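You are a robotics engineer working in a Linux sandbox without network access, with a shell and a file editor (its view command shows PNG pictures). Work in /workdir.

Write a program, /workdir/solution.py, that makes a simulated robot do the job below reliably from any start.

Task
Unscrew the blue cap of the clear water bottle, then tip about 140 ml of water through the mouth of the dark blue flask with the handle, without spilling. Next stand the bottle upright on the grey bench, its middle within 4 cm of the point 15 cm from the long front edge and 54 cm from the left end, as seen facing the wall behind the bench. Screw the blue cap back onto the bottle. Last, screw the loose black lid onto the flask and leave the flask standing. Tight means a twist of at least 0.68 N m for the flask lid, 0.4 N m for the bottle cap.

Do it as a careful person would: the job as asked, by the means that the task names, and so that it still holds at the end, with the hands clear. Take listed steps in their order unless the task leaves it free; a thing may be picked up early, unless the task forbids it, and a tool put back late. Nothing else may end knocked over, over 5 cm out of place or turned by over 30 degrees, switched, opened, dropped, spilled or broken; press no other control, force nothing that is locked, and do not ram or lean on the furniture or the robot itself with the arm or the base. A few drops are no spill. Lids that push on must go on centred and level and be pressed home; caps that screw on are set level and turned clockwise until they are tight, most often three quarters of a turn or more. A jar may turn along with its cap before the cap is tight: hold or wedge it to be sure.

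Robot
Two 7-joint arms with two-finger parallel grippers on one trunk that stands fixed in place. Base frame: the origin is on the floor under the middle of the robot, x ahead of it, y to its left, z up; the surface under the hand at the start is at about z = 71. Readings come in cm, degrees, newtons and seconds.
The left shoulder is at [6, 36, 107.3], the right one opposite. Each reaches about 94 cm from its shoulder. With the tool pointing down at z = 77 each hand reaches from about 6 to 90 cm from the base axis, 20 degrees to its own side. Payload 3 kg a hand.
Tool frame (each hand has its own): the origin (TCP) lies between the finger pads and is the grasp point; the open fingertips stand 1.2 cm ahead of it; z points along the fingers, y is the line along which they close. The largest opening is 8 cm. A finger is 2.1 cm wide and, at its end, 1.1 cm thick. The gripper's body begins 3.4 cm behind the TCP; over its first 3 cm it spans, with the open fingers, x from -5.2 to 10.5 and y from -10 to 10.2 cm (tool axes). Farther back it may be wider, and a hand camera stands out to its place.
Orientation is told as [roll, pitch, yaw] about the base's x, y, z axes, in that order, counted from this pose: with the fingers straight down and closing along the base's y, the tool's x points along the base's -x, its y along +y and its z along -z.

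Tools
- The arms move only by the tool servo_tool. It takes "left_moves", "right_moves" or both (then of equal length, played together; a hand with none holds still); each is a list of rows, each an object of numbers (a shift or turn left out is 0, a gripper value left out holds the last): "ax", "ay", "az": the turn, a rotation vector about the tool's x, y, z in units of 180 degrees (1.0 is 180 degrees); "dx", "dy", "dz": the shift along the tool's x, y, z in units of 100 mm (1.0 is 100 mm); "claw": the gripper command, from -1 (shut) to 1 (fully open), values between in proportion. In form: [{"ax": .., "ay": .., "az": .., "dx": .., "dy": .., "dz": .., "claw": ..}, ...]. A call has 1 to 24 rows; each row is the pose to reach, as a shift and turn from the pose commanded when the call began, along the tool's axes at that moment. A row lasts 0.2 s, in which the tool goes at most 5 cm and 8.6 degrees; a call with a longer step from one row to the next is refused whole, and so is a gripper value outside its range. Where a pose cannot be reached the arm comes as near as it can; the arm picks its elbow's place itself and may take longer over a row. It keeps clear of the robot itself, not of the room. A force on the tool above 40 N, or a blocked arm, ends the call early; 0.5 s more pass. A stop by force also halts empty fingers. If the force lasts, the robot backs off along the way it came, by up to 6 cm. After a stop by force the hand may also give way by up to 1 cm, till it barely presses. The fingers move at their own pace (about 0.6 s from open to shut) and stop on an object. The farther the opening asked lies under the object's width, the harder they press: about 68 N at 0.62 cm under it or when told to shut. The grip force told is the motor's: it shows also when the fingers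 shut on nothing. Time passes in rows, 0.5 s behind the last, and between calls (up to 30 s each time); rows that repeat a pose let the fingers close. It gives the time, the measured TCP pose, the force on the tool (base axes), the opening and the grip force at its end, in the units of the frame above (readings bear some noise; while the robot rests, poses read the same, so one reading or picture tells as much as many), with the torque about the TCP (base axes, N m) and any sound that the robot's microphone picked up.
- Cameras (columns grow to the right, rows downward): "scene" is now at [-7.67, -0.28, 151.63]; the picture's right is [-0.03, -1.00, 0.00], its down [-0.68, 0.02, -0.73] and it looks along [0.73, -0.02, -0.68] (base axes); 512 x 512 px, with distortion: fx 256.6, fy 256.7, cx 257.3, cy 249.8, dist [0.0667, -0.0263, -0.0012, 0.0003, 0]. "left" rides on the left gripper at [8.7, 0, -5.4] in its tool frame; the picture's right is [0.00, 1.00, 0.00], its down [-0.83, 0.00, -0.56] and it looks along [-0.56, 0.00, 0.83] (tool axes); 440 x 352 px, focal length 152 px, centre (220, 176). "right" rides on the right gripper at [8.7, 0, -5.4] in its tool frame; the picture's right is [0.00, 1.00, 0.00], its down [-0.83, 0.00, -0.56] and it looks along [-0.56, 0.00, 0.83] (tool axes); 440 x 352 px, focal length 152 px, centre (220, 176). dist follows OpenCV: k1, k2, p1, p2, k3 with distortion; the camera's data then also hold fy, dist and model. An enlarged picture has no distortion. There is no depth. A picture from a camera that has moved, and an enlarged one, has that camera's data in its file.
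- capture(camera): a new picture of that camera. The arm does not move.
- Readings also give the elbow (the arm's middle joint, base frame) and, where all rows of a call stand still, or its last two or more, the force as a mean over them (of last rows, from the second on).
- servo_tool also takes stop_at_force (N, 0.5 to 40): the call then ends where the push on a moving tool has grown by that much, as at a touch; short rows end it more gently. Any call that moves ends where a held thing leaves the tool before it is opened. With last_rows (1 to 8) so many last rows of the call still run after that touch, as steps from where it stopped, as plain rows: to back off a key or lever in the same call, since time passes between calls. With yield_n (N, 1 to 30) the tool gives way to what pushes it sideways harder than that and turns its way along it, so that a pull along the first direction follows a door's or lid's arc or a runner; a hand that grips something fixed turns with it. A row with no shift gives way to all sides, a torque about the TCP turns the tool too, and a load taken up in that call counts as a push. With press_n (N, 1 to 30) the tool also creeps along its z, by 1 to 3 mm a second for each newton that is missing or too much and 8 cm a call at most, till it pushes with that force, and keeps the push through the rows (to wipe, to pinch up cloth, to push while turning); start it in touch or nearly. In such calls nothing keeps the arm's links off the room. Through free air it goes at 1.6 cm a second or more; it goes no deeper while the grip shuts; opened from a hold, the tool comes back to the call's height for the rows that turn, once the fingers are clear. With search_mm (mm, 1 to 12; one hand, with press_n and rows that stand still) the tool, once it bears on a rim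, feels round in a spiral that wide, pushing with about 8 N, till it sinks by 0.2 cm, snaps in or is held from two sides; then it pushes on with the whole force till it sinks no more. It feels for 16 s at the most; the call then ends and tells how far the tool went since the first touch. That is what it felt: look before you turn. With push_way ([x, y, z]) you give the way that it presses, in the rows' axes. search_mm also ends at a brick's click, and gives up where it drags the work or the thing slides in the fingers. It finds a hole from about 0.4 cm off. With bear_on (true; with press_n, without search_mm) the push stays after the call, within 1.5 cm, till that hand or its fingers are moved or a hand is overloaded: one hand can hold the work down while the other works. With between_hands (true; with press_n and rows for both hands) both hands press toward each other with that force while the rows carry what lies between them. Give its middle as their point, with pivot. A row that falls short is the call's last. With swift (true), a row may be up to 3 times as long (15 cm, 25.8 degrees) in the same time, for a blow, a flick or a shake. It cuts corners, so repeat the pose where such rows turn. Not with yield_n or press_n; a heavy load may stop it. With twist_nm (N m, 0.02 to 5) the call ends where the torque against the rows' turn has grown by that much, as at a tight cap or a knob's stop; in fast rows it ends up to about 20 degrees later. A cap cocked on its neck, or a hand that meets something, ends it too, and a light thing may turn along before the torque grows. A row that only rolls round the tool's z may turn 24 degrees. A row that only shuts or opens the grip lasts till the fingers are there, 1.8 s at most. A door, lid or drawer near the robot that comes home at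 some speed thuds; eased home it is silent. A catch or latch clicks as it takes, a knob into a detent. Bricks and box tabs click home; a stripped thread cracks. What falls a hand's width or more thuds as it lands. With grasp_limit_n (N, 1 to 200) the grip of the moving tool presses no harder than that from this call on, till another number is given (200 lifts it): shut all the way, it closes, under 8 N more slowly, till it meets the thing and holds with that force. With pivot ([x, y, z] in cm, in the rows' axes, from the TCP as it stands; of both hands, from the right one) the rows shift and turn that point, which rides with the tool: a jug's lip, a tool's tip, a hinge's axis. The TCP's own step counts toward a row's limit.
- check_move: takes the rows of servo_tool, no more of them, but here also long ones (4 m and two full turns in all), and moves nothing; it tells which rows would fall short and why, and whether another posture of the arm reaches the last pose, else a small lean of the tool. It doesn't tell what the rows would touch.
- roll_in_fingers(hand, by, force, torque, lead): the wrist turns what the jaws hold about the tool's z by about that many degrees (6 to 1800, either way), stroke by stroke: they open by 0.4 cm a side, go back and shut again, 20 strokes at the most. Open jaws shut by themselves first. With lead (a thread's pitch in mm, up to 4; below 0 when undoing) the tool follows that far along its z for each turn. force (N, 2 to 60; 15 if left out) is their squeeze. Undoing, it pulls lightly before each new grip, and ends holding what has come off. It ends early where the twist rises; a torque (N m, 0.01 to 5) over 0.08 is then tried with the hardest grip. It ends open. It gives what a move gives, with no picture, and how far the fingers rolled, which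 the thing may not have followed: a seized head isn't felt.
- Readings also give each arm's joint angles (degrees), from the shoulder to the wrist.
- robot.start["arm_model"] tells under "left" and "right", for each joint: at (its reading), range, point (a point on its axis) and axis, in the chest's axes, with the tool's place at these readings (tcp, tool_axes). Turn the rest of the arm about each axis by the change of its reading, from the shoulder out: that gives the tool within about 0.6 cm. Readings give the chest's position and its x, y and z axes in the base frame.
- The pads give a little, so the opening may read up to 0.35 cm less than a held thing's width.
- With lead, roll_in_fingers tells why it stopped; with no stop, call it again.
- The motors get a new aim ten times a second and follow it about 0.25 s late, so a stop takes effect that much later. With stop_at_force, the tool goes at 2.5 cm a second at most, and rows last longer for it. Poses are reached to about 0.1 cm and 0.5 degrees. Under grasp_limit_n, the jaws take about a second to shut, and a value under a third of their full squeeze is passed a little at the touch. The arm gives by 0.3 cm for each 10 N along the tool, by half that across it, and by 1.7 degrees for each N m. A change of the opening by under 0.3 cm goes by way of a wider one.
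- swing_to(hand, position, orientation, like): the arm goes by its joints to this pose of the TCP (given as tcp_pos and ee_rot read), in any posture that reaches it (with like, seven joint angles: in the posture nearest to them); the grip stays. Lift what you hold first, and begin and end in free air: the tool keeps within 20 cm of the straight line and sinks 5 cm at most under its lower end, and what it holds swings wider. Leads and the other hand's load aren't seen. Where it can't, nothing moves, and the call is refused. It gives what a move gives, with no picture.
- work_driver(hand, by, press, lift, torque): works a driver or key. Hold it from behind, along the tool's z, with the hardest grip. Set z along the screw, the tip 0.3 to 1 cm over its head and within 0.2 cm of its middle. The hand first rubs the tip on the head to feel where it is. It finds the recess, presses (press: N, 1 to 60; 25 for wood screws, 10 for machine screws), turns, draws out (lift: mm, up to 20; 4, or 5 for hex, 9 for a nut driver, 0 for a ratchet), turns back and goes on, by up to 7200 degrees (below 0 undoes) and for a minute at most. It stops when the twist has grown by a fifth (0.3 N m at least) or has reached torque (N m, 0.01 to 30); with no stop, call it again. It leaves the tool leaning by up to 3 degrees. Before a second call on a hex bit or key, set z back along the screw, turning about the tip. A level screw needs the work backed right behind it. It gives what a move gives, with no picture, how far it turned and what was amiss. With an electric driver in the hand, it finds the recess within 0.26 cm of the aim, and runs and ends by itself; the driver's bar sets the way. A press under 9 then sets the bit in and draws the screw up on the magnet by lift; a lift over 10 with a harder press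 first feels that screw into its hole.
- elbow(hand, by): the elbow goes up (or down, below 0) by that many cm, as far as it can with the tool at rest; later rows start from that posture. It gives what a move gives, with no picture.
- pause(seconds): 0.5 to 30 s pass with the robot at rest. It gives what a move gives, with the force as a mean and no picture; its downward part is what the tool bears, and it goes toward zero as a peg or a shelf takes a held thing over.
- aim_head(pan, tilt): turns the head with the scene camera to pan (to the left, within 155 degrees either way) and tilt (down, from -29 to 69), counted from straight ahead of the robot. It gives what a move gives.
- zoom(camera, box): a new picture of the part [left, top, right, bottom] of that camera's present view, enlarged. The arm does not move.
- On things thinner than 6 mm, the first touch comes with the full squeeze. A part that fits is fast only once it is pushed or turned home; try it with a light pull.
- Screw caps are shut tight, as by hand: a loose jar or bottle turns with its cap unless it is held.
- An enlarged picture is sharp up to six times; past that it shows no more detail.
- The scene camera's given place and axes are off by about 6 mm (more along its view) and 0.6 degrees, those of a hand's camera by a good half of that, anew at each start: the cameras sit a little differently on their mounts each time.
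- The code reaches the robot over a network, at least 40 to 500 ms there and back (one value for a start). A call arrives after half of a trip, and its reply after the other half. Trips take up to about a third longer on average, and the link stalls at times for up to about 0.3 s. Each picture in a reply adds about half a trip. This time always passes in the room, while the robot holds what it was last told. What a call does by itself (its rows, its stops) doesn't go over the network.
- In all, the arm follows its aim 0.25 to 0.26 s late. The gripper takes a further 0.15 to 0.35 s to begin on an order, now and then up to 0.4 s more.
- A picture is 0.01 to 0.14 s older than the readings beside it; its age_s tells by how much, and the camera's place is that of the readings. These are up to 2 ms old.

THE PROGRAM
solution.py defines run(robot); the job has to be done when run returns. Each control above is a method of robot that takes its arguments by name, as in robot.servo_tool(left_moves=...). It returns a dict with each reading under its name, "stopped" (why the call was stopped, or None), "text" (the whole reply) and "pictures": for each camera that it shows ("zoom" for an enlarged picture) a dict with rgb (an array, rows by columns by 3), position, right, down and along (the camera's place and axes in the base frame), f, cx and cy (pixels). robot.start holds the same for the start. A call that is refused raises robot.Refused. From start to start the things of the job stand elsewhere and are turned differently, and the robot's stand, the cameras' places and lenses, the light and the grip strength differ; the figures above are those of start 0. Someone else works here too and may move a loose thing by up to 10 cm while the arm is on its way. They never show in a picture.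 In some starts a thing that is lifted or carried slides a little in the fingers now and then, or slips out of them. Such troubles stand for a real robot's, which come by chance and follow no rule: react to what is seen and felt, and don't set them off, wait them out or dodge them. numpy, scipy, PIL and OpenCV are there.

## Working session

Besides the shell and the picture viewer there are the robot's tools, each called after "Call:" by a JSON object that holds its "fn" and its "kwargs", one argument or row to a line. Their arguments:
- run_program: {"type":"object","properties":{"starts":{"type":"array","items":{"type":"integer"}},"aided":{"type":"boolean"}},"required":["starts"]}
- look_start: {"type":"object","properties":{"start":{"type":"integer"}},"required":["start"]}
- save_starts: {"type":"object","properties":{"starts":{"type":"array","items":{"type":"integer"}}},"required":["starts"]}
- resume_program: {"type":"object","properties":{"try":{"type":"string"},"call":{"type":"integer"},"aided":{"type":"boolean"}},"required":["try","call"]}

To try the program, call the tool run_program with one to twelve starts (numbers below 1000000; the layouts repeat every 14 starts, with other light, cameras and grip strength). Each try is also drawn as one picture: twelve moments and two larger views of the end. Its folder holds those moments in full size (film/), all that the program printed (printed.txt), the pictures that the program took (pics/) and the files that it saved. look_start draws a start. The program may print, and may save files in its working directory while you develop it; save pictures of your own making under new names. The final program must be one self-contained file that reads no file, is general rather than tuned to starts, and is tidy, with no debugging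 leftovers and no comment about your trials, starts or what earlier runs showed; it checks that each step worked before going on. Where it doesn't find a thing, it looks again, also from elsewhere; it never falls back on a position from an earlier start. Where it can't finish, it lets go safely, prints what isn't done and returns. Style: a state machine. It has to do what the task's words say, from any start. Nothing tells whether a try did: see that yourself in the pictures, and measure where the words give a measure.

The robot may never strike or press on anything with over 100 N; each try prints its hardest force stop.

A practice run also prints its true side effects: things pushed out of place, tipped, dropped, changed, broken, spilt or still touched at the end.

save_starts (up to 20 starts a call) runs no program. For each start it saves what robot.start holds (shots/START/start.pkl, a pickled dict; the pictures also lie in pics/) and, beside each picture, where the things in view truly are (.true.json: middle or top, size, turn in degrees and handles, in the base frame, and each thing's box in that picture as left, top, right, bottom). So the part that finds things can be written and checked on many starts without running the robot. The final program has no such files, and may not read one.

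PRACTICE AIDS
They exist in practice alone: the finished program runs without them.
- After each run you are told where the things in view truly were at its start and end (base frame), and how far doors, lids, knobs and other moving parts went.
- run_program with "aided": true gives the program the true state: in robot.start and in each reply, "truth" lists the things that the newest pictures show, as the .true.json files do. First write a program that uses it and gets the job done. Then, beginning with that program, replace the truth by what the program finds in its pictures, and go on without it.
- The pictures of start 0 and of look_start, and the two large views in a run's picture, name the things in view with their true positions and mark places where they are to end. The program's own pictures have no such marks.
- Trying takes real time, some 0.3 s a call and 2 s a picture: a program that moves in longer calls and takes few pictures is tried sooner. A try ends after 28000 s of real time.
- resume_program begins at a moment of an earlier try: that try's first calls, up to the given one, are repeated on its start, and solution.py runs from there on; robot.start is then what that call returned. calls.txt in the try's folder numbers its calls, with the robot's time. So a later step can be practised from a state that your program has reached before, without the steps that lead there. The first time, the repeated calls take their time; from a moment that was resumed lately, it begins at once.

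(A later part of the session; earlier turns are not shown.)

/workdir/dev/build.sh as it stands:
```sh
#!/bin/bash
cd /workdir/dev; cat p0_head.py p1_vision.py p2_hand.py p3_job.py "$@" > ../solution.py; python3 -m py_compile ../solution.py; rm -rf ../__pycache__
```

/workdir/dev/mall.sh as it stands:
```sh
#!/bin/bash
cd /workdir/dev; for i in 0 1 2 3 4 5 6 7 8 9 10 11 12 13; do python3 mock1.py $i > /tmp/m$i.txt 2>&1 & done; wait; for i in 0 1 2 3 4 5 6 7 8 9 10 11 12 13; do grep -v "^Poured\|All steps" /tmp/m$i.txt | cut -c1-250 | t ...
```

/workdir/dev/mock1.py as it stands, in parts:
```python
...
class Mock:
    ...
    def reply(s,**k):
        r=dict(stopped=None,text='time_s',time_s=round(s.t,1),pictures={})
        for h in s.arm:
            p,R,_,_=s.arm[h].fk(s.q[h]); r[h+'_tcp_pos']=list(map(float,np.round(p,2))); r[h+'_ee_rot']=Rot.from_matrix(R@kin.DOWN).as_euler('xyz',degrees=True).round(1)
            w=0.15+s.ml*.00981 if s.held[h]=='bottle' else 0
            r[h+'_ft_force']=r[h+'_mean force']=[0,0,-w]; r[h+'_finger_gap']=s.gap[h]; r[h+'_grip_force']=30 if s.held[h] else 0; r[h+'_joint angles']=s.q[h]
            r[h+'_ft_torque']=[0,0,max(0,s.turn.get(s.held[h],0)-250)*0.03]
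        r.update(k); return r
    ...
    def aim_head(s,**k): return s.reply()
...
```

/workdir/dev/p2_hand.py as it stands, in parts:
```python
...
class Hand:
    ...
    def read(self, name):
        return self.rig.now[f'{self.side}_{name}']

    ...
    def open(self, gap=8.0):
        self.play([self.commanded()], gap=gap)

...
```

```bash
cd /workdir; dev/build.sh; sed -n 1,200p dev/mock1.py; time dev/mall.sh
```

```text
import sys,os,numpy as np,kin,types
from scipy.spatial.transform import Rotation as Rot
G={}; exec(''.join(open(f).read() for f in ('p0_head.py','p1_vision.py','p2_hand.py','p3_job.py')),G)
UP=G['UP']; heading=G['heading']; np.set_printoptions(precision=1,suppress=True,legacy='1.25')
class Mock:
    class Refused(Exception): pass
    def __init__(s,i,moves=()):
        s.start=kin.load(i); T=kin.truth(i); s.front=f=np.array(T['bench front']['top']); t=T['flask']
        b=np.array(T['water bottle']['centre']); F=np.array(t['centre'])-2.1*heading(t['yaw']); F[2]=88
        s.o=dict(bottle=[b+10*UP,np.eye(3)],cap=[b+11.85*UP,np.eye(3)],flask=[F,G['rot'](UP,t['yaw'])],lid=[f+[-1,-21.9,0],np.eye(3)])
        s.t=0; s.arm={h:kin.Arm(s.start,h) for h in('left','right')}; s.q={h:s.arm[h].at.copy() for h in s.arm}
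        s.gap={h:8. for h in s.arm}; s.held={h:None for h in s.arm}; s.turn=dict(cap=270.,lid=-1.); s.ml=250; s.notes=set(); s.moves=list(moves); s.gaps={}
    def note(s,k,*a):
        if k not in s.notes: s.notes.add(k); print('   MOCK',k,*a)
    def reply(s,**k):
        r=dict(stopped=None,text='time_s',time_s=round(s.t,1),pictures={})
        for h in s.arm:
            p,R,_,_=s.arm[h].fk(s.q[h]); r[h+'_tcp_pos']=list(map(float,np.round(p,2))); r[h+'_ee_rot']=Rot.from_matrix(R@kin.DOWN).as_euler('xyz',degrees=True).round(1)
            w=0.15+s.ml*.00981 if s.held[h]=='bottle' else 0
            r[h+'_ft_force']=r[h+'_mean force']=[0,0,-w]; r[h+'_finger_gap']=s.gap[h]; r[h+'_grip_force']=30 if s.held[h] else 0; r[h+'_joint angles']=s.q[h]
            r[h+'_ft_torque']=[0,0,max(0,s.turn.get(s.held[h],0)-250)*0.03]
        r.update(k); return r
    def balls(s,h):
        p,R,pts,ax=s.arm[h].fk(s.q[h]); B=G['HAND_BALLS'][:-2]
        fl=p-10.7*R[:,2]; j7=p-21*R[:,2]
        segs=[(pts[1],pts[2],6.5),(pts[2],pts[3],6.5),(pts[3],pts[5],6),(pts[5],j7,5.5),(j7,fl,4.7)]
        C=np.concatenate([np.linspace(a,b,8) for a,b,r in segs]+[p+B[:,:3]@R.T]); r=np.r_[np.repeat([x[2] for x in segs],8),B[:,3]]
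        return C,r
    def gap2(s):
        (a,ra),(b,rb)=s.balls('left'),s.balls('right'); d=np.linalg.norm(a[:,None]-b,axis=2)-ra[:,None]-rb
        d[40:,40:]+=5.5
        i,j=np.unravel_index(d.argmin(),d.shape); return d.min(),min(i//8,5),min(j//8,5)
    def aim_head(s,**k): return s.reply()
    def pause(s,seconds): s.t+=seconds; return s.reply()
    def capture(s,camera): s.t+=.25; return s.reply(pictures={camera:s.start['pictures'][camera]})
    def servo_tool(s,left_moves=None,right_moves=None,**k):
        h='left' if left_moves else 'right'; rows=left_moves or right_moves; assert 1<=len(rows)<=24
        p0,R0,_,_=s.arm[h].fk(s.q[h]); pp,Rp=p0,R0; stop=None; n=s.held[h]
        for r in rows:
            p=p0+R0@[r.get(a,0)*10 for a in('dx','dy','dz')]; R=R0@Rot.from_rotvec([r.get(a,0)*np.pi for a in('ax','ay','az')]).as_matrix()
            w=np.degrees(Rot.from_matrix(Rp.T@R).as_rotvec())
            if np.linalg.norm(p-pp)>5 or np.linalg.norm(w)>(24 if np.hypot(*w[:2])<0.5 else 8.6): raise s.Refused('long row %s %s'%(p-pp,w))
            s.q[h],e,a=s.arm[h].ik(p,R,s.q[h],it=14,centre=0.1); s.t+=.2
            if e>0.3 or a>1: s.note(('short',h,s.state),p,round(e,1),round(a,1),s.q[h].round())
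            D=R@Rp.T; zz=pp[2]
            g=s.gap2()
            if g[0]<s.gaps.get(s.state,(99,))[0]: s.gaps[s.state]=g
            for m in ([n] if n else [])+(['cap'] if n=='bottle' and s.turn['cap']>=0 else []):
                s.o[m]=[p+D@(s.o[m][0]-pp),D@s.o[m][1]]
            pp,Rp=p,R
            for m,rad,top in (('bottle',3.25,1.85),('flask',3.25,0)):
                if m not in s.held.values() or s.held[h]!=m:
                    C,rr=s.balls(h); C,rr=np.delete(C,[40,41],0),np.delete(rr,[40,41]); tp=s.o[m][0]+top*UP; rd=rad if h=='left' or m=='flask' else 1.7
                    c=np.min(np.hypot(np.maximum(np.linalg.norm((C-tp)[:,:2],axis=1)-rd,0),np.maximum(C[:,2]-tp[2],0))-rr)
                    if c<-0.2 and s.o[m][1][2,2]>.99: s.note(('hit',h,m,s.state),p,round(c,1))
            if n in s.turn:
                seat=s.o['bottle' if n=='cap' else 'flask'][0]; d=s.o[n][0]-seat
                if np.hypot(*d[:2])<.3 and d[2]<(2.25 if n=='cap' else .5) or s.turn[n]>=0:
                    s.turn[n]=max(s.turn[n],0)-np.degrees(Rot.from_matrix(D).as_rotvec()[2])-(0.05 if D[0,1]<1e-3 and p[2]>zz else 0)
                    if 'stop_at_force' in k and (s.turn[n]>1 or d[2]<(2.15 if n=='cap' else .4)): stop='force'; break
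                    if 'twist_nm' in k and s.turn[n]>255: stop='twist'; break
            if n in('bottle','flask') and 'stop_at_force' in k and s.o[n][0][2]<(92.5 if n=='bottle' else 88): stop='force'; break
            if n=='bottle' and s.turn['cap']<0:
                s.ml=min(s.ml,250-22*(np.degrees(np.arccos(min(1,s.o[n][1][2,2])))-87.5))
            for mv in list(s.moves):
                if mv[0]==s.state and len(mv)==4:
                    if n==mv[1] and p[2]>mv[3]:
                        s.moves.remove(mv); s.held[h]=None; s.gap[h]=0; s.turn[n]=-1
                        s.o[n]=[G['at_height'](s.o['bottle' if n=='cap' else 'flask'][0]+[*mv[2],0],72.35 if n=='cap' else 71),np.eye(3)]; return s.reply(stopped='left the tool')
                elif mv[0]==s.state and np.linalg.norm(s.o[mv[1]][0]-p)<20:
                    s.moves.remove(mv)
                    for m in [mv[1]]+(['cap'] if mv[1]=='bottle' else []): s.o[m][0]=s.o[m][0]+[*mv[2],0]
        if 'claw' in rows[-1]:
            s.gap[h]=(rows[-1]['claw']+1)*4; s.held[h]=None; s.t+=.8
            if n in s.turn and s.o[n][0][2]<76 and s.gap[h]>1:
                s.o[n]=[G['at_height'](s.o[n][0],72.35 if n=='cap' else 71),np.eye(3)]; print('   laid',n,s.o[n][0]-s.front,'yaw %.0f lean %.0f'%(G['yaw_of'](R),np.degrees(np.arccos(-R[2,2]))))
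            if s.gap[h]<1:
                c=[m for m in(('cap','lid','flask') if h=='right' else ('bottle','flask')) if np.linalg.norm((s.o[m][0]-p)*[1,1,.3 if h=='right' else 0])<1]
                s.held[h]=c[0] if c else None; s.gap[h]=dict(cap=3.1,lid=6.8,flask=6.5,bottle=6.2).get(s.held[h],0)
        s.t+=0.8
        return s.reply(stopped=stop)
def go(i,moves=(),flips=()):
    M=Mock(i,moves); M.flips=list(flips)
    def look(rig,cam,point,radius):
        M.t+=.7; return types.SimpleNamespace(position=np.array([-8,0,151.]) if cam=='scene' else rig.hands[cam].camera()[0],point=point,radius=radius)
    def bf(view,shape,guesses,**o):
        n={G['RIM']:'flask',G['LID']:'lid',G['CAP']:'cap',G['CAPPED']:'cap',G['RING']:'bottle'}[shape]; p,R=M.o[n]
        return G['Fit'](p,R[:,2],1) if np.linalg.norm(p-view.point)<view.radius else None
    G['Rig'].look=look; G['search']=lambda *a,**k:[]; G['best_fit']=bf; G['mount_error']=lambda v,p:(np.zeros(6),p[0],1)
    G['hollow']=lambda v,p:M.flips.pop() if M.flips else False
    G['handle_bearing']=lambda v,m:G['bearing'](M.o['flask'][1][:,0]); G['bench_corner']=lambda v,p:(M.front+[-13,70,0],0.)
    job=G['Job'](M); seq=[]
    def named(f):
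        def g(): M.state=f.__name__; seq.append('%s@%d'%(f.__name__,M.t)); return f()
        g.__name__=f.__name__; return g
    for n in 'survey calibrate move_flask take_bottle unscrew_cap lift_bottle unscrew_lid pour stand_bottle park_cap find_cap make_way take_cap park_lid find_lid set_cap screw_cap hold_flask take_lid set_lid screw_lid inspect turn_cap_over'.split():
        if hasattr(job,n): setattr(job,n,named(getattr(job,n)))
    print('== start',i,moves); job.run(); print('  ',' '.join(q.split('@')[0][:9] for q in seq) if len(seq)!=17 else '','end',int(M.t),' '.join('%s:%.0f(%d%d)'%(k,*g) for k,g in M.gaps.items() if g[0]<8 and (g[1:]!=(5,5) or g[0]<6)))
if __name__=='__main__':
    for a in sys.argv[1:]: go(int(a))
== start 0 ()    laid cap [  9.  -14.    1.3] yaw 80 lean 20 Traceback (most recent call last):   File "/workdir/dev/mock1.py", line 100, in <module>     for a in sys.argv[1:]: go(int(a))                            ~~^^^^^^^^   File "/workdir/dev/mock1.py", line 98, in go     print('== start',i,moves); job.run(); print('  ',' '.join(q.split('@')[0][:9] for q in seq) if len(seq)!=17 else '','end',int(M.t),' '.join('%s:%.0f(%d%d)'%(k,*g) for k,g in M.gaps.items() if g[0]<8 and (g[1:]!=(5,5) or g[0]<6)))                                ~~~~~~~^^   File "<string>", line 1468, in run   File "/workdir/dev/mock1.py", line 94, in g     def g(): M.state=f.__name__; seq.append('%s@%d'%(f.__name__,M.t)); return f()                                                                               ~^^   File "<string>", line 1333, in hold_flask   File "<string>", line 658, in find_handle   File "<string>", line 652, in watch   File "<string>", line 648, in hover   File "<string>", line 521, in travel   File "<string>", line 515, in raise_elbow   File "<string>", line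 405, in call AttributeError: 'Mock' object has no attribute 'elbow' 
== start 1 ()    laid cap [  9.  -16.    1.3] yaw -263 lean 0 Traceback (most recent call last):   File "/workdir/dev/mock1.py", line 100, in <module>     for a in sys.argv[1:]: go(int(a))                            ~~^^^^^^^^   File "/workdir/dev/mock1.py", line 98, in go     print('== start',i,moves); job.run(); print('  ',' '.join(q.split('@')[0][:9] for q in seq) if len(seq)!=17 else '','end',int(M.t),' '.join('%s:%.0f(%d%d)'%(k,*g) for k,g in M.gaps.items() if g[0]<8 and (g[1:]!=(5,5) or g[0]<6)))                                ~~~~~~~^^   File "<string>", line 1468, in run   File "/workdir/dev/mock1.py", line 94, in g     def g(): M.state=f.__name__; seq.append('%s@%d'%(f.__name__,M.t)); return f()                                                                               ~^^   File "<string>", line 1333, in hold_flask   File "<string>", line 658, in find_handle   File "<string>", line 652, in watch   File "<string>", line 648, in hover   File "<string>", line 521, in travel   File "<string>", line 515, in raise_elbow   File "<string>", line 405, in call AttributeError: 'Mock' object has no attribute 'elbow' 
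== start 2 ()    laid cap [  9.  -14.    1.3] yaw -246 lean 0 Traceback (most recent call last):   File "/workdir/dev/mock1.py", line 100, in <module>     for a in sys.argv[1:]: go(int(a))                            ~~^^^^^^^^   File "/workdir/dev/mock1.py", line 98, in go     print('== start',i,moves); job.run(); print('  ',' '.join(q.split('@')[0][:9] for q in seq) if len(seq)!=17 else '','end',int(M.t),' '.join('%s:%.0f(%d%d)'%(k,*g) for k,g in M.gaps.items() if g[0]<8 and (g[1:]!=(5,5) or g[0]<6)))                                ~~~~~~~^^   File "<string>", line 1468, in run   File "/workdir/dev/mock1.py", line 94, in g     def g(): M.state=f.__name__; seq.append('%s@%d'%(f.__name__,M.t)); return f()                                                                               ~^^   File "<string>", line 1333, in hold_flask   File "<string>", line 658, in find_handle   File "<string>", line 652, in watch   File "<string>", line 648, in hover   File "<string>", line 521, in travel   File "<string>", line 515, in raise_elbow   File "<string>", line 405, in call AttributeError: 'Mock' object has no attribute 'elbow' 
== start 3 ()    laid cap [  9.  -14.    1.3] yaw -246 lean 0 Traceback (most recent call last):   File "/workdir/dev/mock1.py", line 100, in <module>     for a in sys.argv[1:]: go(int(a))                            ~~^^^^^^^^   File "/workdir/dev/mock1.py", line 98, in go     print('== start',i,moves); job.run(); print('  ',' '.join(q.split('@')[0][:9] for q in seq) if len(seq)!=17 else '','end',int(M.t),' '.join('%s:%.0f(%d%d)'%(k,*g) for k,g in M.gaps.items() if g[0]<8 and (g[1:]!=(5,5) or g[0]<6)))                                ~~~~~~~^^   File "<string>", line 1468, in run   File "/workdir/dev/mock1.py", line 94, in g     def g(): M.state=f.__name__;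 seq.append('%s@%d'%(f.__name__,M.t)); return f()                                                                               ~^^   File "<string>", line 1333, in hold_flask   File "<string>", line 658, in find_handle   File "<string>", line 652, in watch   File "<string>", line 648, in hover   File "<string>", line 521, in travel   File "<string>", line 515, in raise_elbow   File "<string>", line 405, in call AttributeError: 'Mock' object has no attribute 'elbow' 
== start 4 ()    laid cap [  9.  -12.    1.3] yaw -238 lean 0 Traceback (most recent call last):   File "/workdir/dev/mock1.py", line 100, in <module>     for a in sys.argv[1:]: go(int(a))                            ~~^^^^^^^^   File "/workdir/dev/mock1.py", line 98, in go     print('== start',i,moves); job.run(); print('  ',' '.join(q.split('@')[0][:9] for q in seq) if len(seq)!=17 else '','end',int(M.t),' '.join('%s:%.0f(%d%d)'%(k,*g) for k,g in M.gaps.items() if g[0]<8 and (g[1:]!=(5,5) or g[0]<6)))                                ~~~~~~~^^   File "<string>", line 1468, in run   File "/workdir/dev/mock1.py", line 94, in g     def g(): M.state=f.__name__; seq.append('%s@%d'%(f.__name__,M.t)); return f()                                                                               ~^^   File "<string>", line 1333, in hold_flask   File "<string>", line 658, in find_handle   File "<string>", line 652, in watch   File "<string>", line 648, in hover   File "<string>", line 521, in travel   File "<string>", line 515, in raise_elbow   File "<string>", line 405, in call AttributeError: 'Mock' object has no attribute 'elbow' 
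== start 5 ()    laid cap [ -3.  -32.    1.3] yaw 40 lean 20 Traceback (most recent call last):   File "/workdir/dev/mock1.py", line 100, in <module>     for a in sys.argv[1:]: go(int(a))                            ~~^^^^^^^^   File "/workdir/dev/mock1.py", line 98, in go     print('== start',i,moves); job.run(); print('  ',' '.join(q.split('@')[0][:9] for q in seq) if len(seq)!=17 else '','end',int(M.t),' '.join('%s:%.0f(%d%d)'%(k,*g) for k,g in M.gaps.items() if g[0]<8 and (g[1:]!=(5,5) or g[0]<6)))                                ~~~~~~~^^   File "<string>", line 1468, in run   File "/workdir/dev/mock1.py", line 94, in g     def g(): M.state=f.__name__; seq.append('%s@%d'%(f.__name__,M.t)); return f()                                                                               ~^^   File "<string>", line 1374, in inspect   File "<string>", line 648, in hover   File "<string>", line 521, in travel   File "<string>", line 515, in raise_elbow   File "<string>", line 405, in call AttributeError: 'Mock' object has no attribute 'elbow' 
== start 6 ()    laid cap [  9.  -14.    1.3] yaw -246 lean 0 Traceback (most recent call last):   File "/workdir/dev/mock1.py", line 100, in <module>     for a in sys.argv[1:]: go(int(a))                            ~~^^^^^^^^   File "/workdir/dev/mock1.py", line 98, in go     print('== start',i,moves); job.run(); print('  ',' '.join(q.split('@')[0][:9] for q in seq) if len(seq)!=17 else '','end',int(M.t),' '.join('%s:%.0f(%d%d)'%(k,*g) for k,g in M.gaps.items() if g[0]<8 and (g[1:]!=(5,5) or g[0]<6)))                                ~~~~~~~^^   File "<string>", line 1468, in run   File "/workdir/dev/mock1.py", line 94, in g     def g(): M.state=f.__name__; seq.append('%s@%d'%(f.__name__,M.t)); return f()                                                                               ~^^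   File "<string>", line 1333, in hold_flask   File "<string>", line 658, in find_handle   File "<string>", line 652, in watch   File "<string>", line 648, in hover   File "<string>", line 521, in travel   File "<string>", line 515, in raise_elbow   File "<string>", line 405, in call AttributeError: 'Mock' object has no attribute 'elbow' 
== start 7 ()    laid cap [ -3.  -32.    1.3] yaw 42 lean 32 Traceback (most recent call last):   File "/workdir/dev/mock1.py", line 100, in <module>     for a in sys.argv[1:]: go(int(a))                            ~~^^^^^^^^   File "/workdir/dev/mock1.py", line 98, in go     print('== start',i,moves); job.run(); print('  ',' '.join(q.split('@')[0][:9] for q in seq) if len(seq)!=17 else '','end',int(M.t),' '.join('%s:%.0f(%d%d)'%(k,*g) for k,g in M.gaps.items() if g[0]<8 and (g[1:]!=(5,5) or g[0]<6)))                                ~~~~~~~^^   File "<string>", line 1468, in run   File "/workdir/dev/mock1.py", line 94, in g     def g(): M.state=f.__name__; seq.append('%s@%d'%(f.__name__,M.t)); return f()                                                                               ~^^   File "<string>", line 1374, in inspect   File "<string>", line 648, in hover   File "<string>", line 521, in travel   File "<string>", line 515, in raise_elbow   File "<string>", line 405, in call AttributeError: 'Mock' object has no attribute 'elbow' 
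== start 8 ()    laid cap [  9.  -12.    1.3] yaw -242 lean 0 Traceback (most recent call last):   File "/workdir/dev/mock1.py", line 100, in <module>     for a in sys.argv[1:]: go(int(a))                            ~~^^^^^^^^   File "/workdir/dev/mock1.py", line 98, in go     print('== start',i,moves); job.run(); print('  ',' '.join(q.split('@')[0][:9] for q in seq) if len(seq)!=17 else '','end',int(M.t),' '.join('%s:%.0f(%d%d)'%(k,*g) for k,g in M.gaps.items() if g[0]<8 and (g[1:]!=(5,5) or g[0]<6)))                                ~~~~~~~^^   File "<string>", line 1468, in run   File "/workdir/dev/mock1.py", line 94, in g     def g(): M.state=f.__name__; seq.append('%s@%d'%(f.__name__,M.t)); return f()                                                                               ~^^   File "<string>", line 1374, in inspect   File "<string>", line 648, in hover   File "<string>", line 521, in travel   File "<string>", line 515, in raise_elbow   File "<string>", line 405, in call AttributeError: 'Mock' object has no attribute 'elbow' 
== start 9 ()    laid cap [  7.  -14.    1.3] yaw -241 lean 0 Traceback (most recent call last):   File "/workdir/dev/mock1.py", line 100, in <module>     for a in sys.argv[1:]: go(int(a))                            ~~^^^^^^^^   File "/workdir/dev/mock1.py", line 98, in go     print('== start',i,moves); job.run(); print('  ',' '.join(q.split('@')[0][:9] for q in seq) if len(seq)!=17 else '','end',int(M.t),' '.join('%s:%.0f(%d%d)'%(k,*g) for k,g in M.gaps.items() if g[0]<8 and (g[1:]!=(5,5) or g[0]<6)))                                ~~~~~~~^^   File "<string>", line 1468, in run   File "/workdir/dev/mock1.py", line 94, in g     def g(): M.state=f.__name__; seq.append('%s@%d'%(f.__name__,M.t)); return f()                                                                               ~^^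   File "<string>", line 1333, in hold_flask   File "<string>", line 658, in find_handle   File "<string>", line 652, in watch   File "<string>", line 648, in hover   File "<string>", line 521, in travel   File "<string>", line 515, in raise_elbow   File "<string>", line 405, in call AttributeError: 'Mock' object has no attribute 'elbow' 
== start 10 ()    laid cap [  9.  -10.    1.3] yaw 90 lean 20 Traceback (most recent call last):   File "/workdir/dev/mock1.py", line 100, in <module>     for a in sys.argv[1:]: go(int(a))                            ~~^^^^^^^^   File "/workdir/dev/mock1.py", line 98, in go     print('== start',i,moves); job.run(); print('  ',' '.join(q.split('@')[0][:9] for q in seq) if len(seq)!=17 else '','end',int(M.t),' '.join('%s:%.0f(%d%d)'%(k,*g) for k,g in M.gaps.items() if g[0]<8 and (g[1:]!=(5,5) or g[0]<6)))                                ~~~~~~~^^   File "<string>", line 1468, in run   File "/workdir/dev/mock1.py", line 94, in g     def g(): M.state=f.__name__; seq.append('%s@%d'%(f.__name__,M.t)); return f()                                                                               ~^^   File "<string>", line 1333, in hold_flask   File "<string>", line 658, in find_handle   File "<string>", line 652, in watch   File "<string>", line 648, in hover   File "<string>", line 521, in travel   File "<string>", line 515, in raise_elbow   File "<string>", line 405, in call AttributeError: 'Mock' object has no attribute 'elbow' 
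== start 11 ()    laid cap [  9.  -14.    1.3] yaw -246 lean 0 Traceback (most recent call last):   File "/workdir/dev/mock1.py", line 100, in <module>     for a in sys.argv[1:]: go(int(a))                            ~~^^^^^^^^   File "/workdir/dev/mock1.py", line 98, in go     print('== start',i,moves); job.run(); print('  ',' '.join(q.split('@')[0][:9] for q in seq) if len(seq)!=17 else '','end',int(M.t),' '.join('%s:%.0f(%d%d)'%(k,*g) for k,g in M.gaps.items() if g[0]<8 and (g[1:]!=(5,5) or g[0]<6)))                                ~~~~~~~^^   File "<string>", line 1468, in run   File "/workdir/dev/mock1.py", line 94, in g     def g(): M.state=f.__name__; seq.append('%s@%d'%(f.__name__,M.t)); return f()                                                                               ~^^   File "<string>", line 1333, in hold_flask   File "<string>", line 658, in find_handle   File "<string>", line 652, in watch   File "<string>", line 648, in hover   File "<string>", line 521, in travel   File "<string>", line 515, in raise_elbow   File "<string>", line 405, in call AttributeError: 'Mock' object has no attribute 'elbow' 
== start 12 ()    laid cap [  9.  -16.    1.3] yaw 83 lean 0 Traceback (most recent call last):   File "/workdir/dev/mock1.py", line 100, in <module>     for a in sys.argv[1:]: go(int(a))                            ~~^^^^^^^^   File "/workdir/dev/mock1.py", line 98, in go     print('== start',i,moves); job.run(); print('  ',' '.join(q.split('@')[0][:9] for q in seq) if len(seq)!=17 else '','end',int(M.t),' '.join('%s:%.0f(%d%d)'%(k,*g) for k,g in M.gaps.items() if g[0]<8 and (g[1:]!=(5,5) or g[0]<6)))                                ~~~~~~~^^   File "<string>", line 1468, in run   File "/workdir/dev/mock1.py", line 94, in g     def g(): M.state=f.__name__;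 seq.append('%s@%d'%(f.__name__,M.t)); return f()                                                                               ~^^   File "<string>", line 1333, in hold_flask   File "<string>", line 658, in find_handle   File "<string>", line 652, in watch   File "<string>", line 648, in hover   File "<string>", line 521, in travel   File "<string>", line 515, in raise_elbow   File "<string>", line 405, in call AttributeError: 'Mock' object has no attribute 'elbow' 
== start 13 ()    laid cap [  9.  -16.    1.3] yaw -269 lean 0 Traceback (most recent call last):   File "/workdir/dev/mock1.py", line 100, in <module>     for a in sys.argv[1:]: go(int(a))                            ~~^^^^^^^^   File "/workdir/dev/mock1.py", line 98, in go     print('== start',i,moves); job.run(); print('  ',' '.join(q.split('@')[0][:9] for q in seq) if len(seq)!=17 else '','end',int(M.t),' '.join('%s:%.0f(%d%d)'%(k,*g) for k,g in M.gaps.items() if g[0]<8 and (g[1:]!=(5,5) or g[0]<6)))                                ~~~~~~~^^   File "<string>", line 1468, in run   File "/workdir/dev/mock1.py", line 94, in g     def g(): M.state=f.__name__; seq.append('%s@%d'%(f.__name__,M.t)); return f()                                                                               ~^^   File "<string>", line 1333, in hold_flask   File "<string>", line 658, in find_handle   File "<string>", line 652, in watch   File "<string>", line 648, in hover   File "<string>", line 521, in travel   File "<string>", line 515, in raise_elbow   File "<string>", line 405, in call AttributeError: 'Mock' object has no attribute 'elbow' 
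real	1m11.707s
user	2m16.809s
sys	0m3.442s
```

```bash
cd /workdir; ls runs | tail -30; python3 -m pyflakes solution.py 2>&1 | head; cat dev/pf.py; awk 'length>120' solution.py | wc -l
```

```text
022_start400
022_start401
022_start402
022_start403
022_start404
022_start405
022_start406
022_start407
022_start408
022_start409
022_start410
022_start411
023_start14
023_start15
023_start16
023_start17
023_start18
023_start19
023_start20
023_start21
023_start22
023_start23
023_start24
023_start404
024_start14
024_start16
024_start19
024_start22
025_start16
025_start19
python3.13: No module named pyflakes
import re,glob,numpy as np
from scipy.optimize import least_squares
runs=[]
for f in sorted(glob.glob('../runs/012_*/log.txt')):
    T={int(l.split()[0]):float(l.split()[1]) for l in open(f[:-7]+'calls.txt') if re.match(r'\d+ [\d.]+ s',l)}
    ev=[];W=[]
    for l in open(f):
        m=re.match(r'(\d+) t\d+ (pour>tilt_to|pour>weigh|lift_bottle>weigh) L(\d+) (seco=(\d+))?.* t([\d.]+) F\[.*,(.*?)\]',l)
        if not m: continue
        n=int(m[1])
        if 'tilt_to' in m[2]:
            rows=int(m[3]); mv=rows-12 if rows>12 and float(m[6])>84 else rows
            ev.append((T[n]-0.2*rows-0.4,T[n]-0.2*rows-0.4+0.2*mv,float(m[6])))
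        else: W.append((T[n]-int(m[5]),T[n],-float(m[7])))
    runs.append((ev,W))
def sim(ev,t1,c,p,k,th0,dt=.1):
    ts=np.arange(ev[0][0],t1+1,dt); xs=[ts[0]-1];ys=[0]
    for a,b,th in ev: xs+=[a,b]; ys+=[ys[-1],th]
    th=np.interp(ts,xs,ys); V=np.zeros(len(ts))
    for i in range(1,len(ts)): V[i]=V[i-1]+dt*c*(max(k*(th[i]-th0)-V[i-1],0)/30)**p
    return ts,V
def res(x):
    out=[]
    for j,(ev,W) in enumerate(runs):
        ts,V=sim(ev,W[-1][1],x[0],x[1],x[2],x[3]+x[5+j])
        for a,b,w in W:
            v=V[(ts>=a)&(ts<=b)].mean() if a>ts[0] else 0
            out.append((x[4]-v*.00981-w)/(0.5/np.sqrt(10*(b-a))))
    return np.r_[out,x[5:]/.4]
r=least_squares(res,np.r_[10,1.5,22,86.5,2.6,np.zeros(len(runs))],diff_step=1e-3,x_scale=[1,.1,1,.3,.02]+[.3]*len(runs))
np.set_printoptions(precision=2,suppress=True); print(r.x,'rms',np.sqrt(np.mean(r.fun**2)),len(r.fun))
print([round(sim(ev,W[-1][1],*r.x[:3],r.x[3]+r.x[5+j])[1][-1]) for j,(ev,W) in enumerate(runs)]); print([W[0][2] for ev,W in runs])
0
```

```bash
cd /workdir/dev; python3 - <<'E'
s=open('mock1.py').read()
s=s.replace("    def aim_head(s,**k): return s.reply()\n","    def aim_head(s,**k): return s.reply()\n    def elbow(s,hand,by): s.t+=2; return s.reply()\n")
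s=s.replace("inspect turn_cap_over'","inspect turn_cap_over turn_lid_over'")
open('mock1.py','w').write(s)
E
./mall.sh | cut -c1-330
```

```text
== start 0 ()    laid cap [  9.  -14.    1.3] yaw 80 lean 20     end 542 set_lid:7(45) screw_lid:3(45) 
== start 1 ()    laid cap [  9.  -16.    1.3] yaw -263 lean 0     end 520 unscrew_cap:6(25) set_lid:7(45) screw_lid:3(45) 
== start 2 ()    laid cap [  9.  -14.    1.3] yaw -246 lean 0     end 523 unscrew_cap:6(25) set_lid:7(45) screw_lid:3(45) inspect:8(25) 
== start 3 ()    laid cap [  9.  -14.    1.3] yaw -246 lean 0     end 521 unscrew_cap:7(25) set_lid:7(45) screw_lid:3(45) inspect:8(25) 
== start 4 ()    laid cap [  9.  -12.    1.3] yaw -238 lean 0    MOCK ('short', 'left', 'inspect') [ 39.1  13.5 103.9] 0.6 0.6 [   0.  -27.   15.  173.  127.   75. -150.]     end 528 unscrew_cap:4(25) set_lid:6(45) screw_lid:3(45) inspect:7(25) 
== start 5 ()    laid cap [ -3.  -32.    1.3] yaw 40 lean 20     end 575 screw_cap:7(25) set_lid:7(45) screw_lid:3(45) 
== start 6 ()    laid cap [  9.  -14.    1.3] yaw -246 lean 0     end 525 unscrew_cap:7(25) set_lid:7(45) screw_lid:3(45) inspect:8(25) 
== start 7 ()    laid cap [ -3.  -32.    1.3] yaw 42 lean 32     end 567 unscrew_cap:7(25) screw_cap:7(25) set_lid:7(45) screw_lid:3(45) 
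== start 8 ()    laid cap [  9.  -12.    1.3] yaw -242 lean 0     end 541 unscrew_cap:5(25) set_lid:7(45) screw_lid:3(45) inspect:8(25) 
== start 9 ()    laid cap [  7.  -14.    1.3] yaw -241 lean 0     end 526 unscrew_cap:4(25) set_lid:7(45) screw_lid:3(45) inspect:7(25) 
== start 10 ()    laid cap [  9.  -10.    1.3] yaw 90 lean 20     end 542 unscrew_cap:7(25) set_lid:8(45) screw_lid:3(45) 
== start 11 ()    laid cap [  9.  -14.    1.3] yaw -246 lean 0     end 524 unscrew_cap:5(25) set_lid:7(45) screw_lid:3(45) inspect:8(25) 
== start 12 ()    laid cap [  9.  -16.    1.3] yaw 83 lean 0     end 526 unscrew_cap:6(25) set_lid:7(45) screw_lid:3(45) inspect:8(25) 
== start 13 ()    laid cap [  9.  -16.    1.3] yaw -269 lean 0     end 522 unscrew_cap:5(25) set_lid:8(45) screw_lid:3(45) 
```

```bash
cd /workdir; for p in p0_head p1_vision p2_hand p3_job; do cp dev/$p.py dev/${p}_v5.txt; done; dev/build.sh dbg.py
```

```text
(no output)
```

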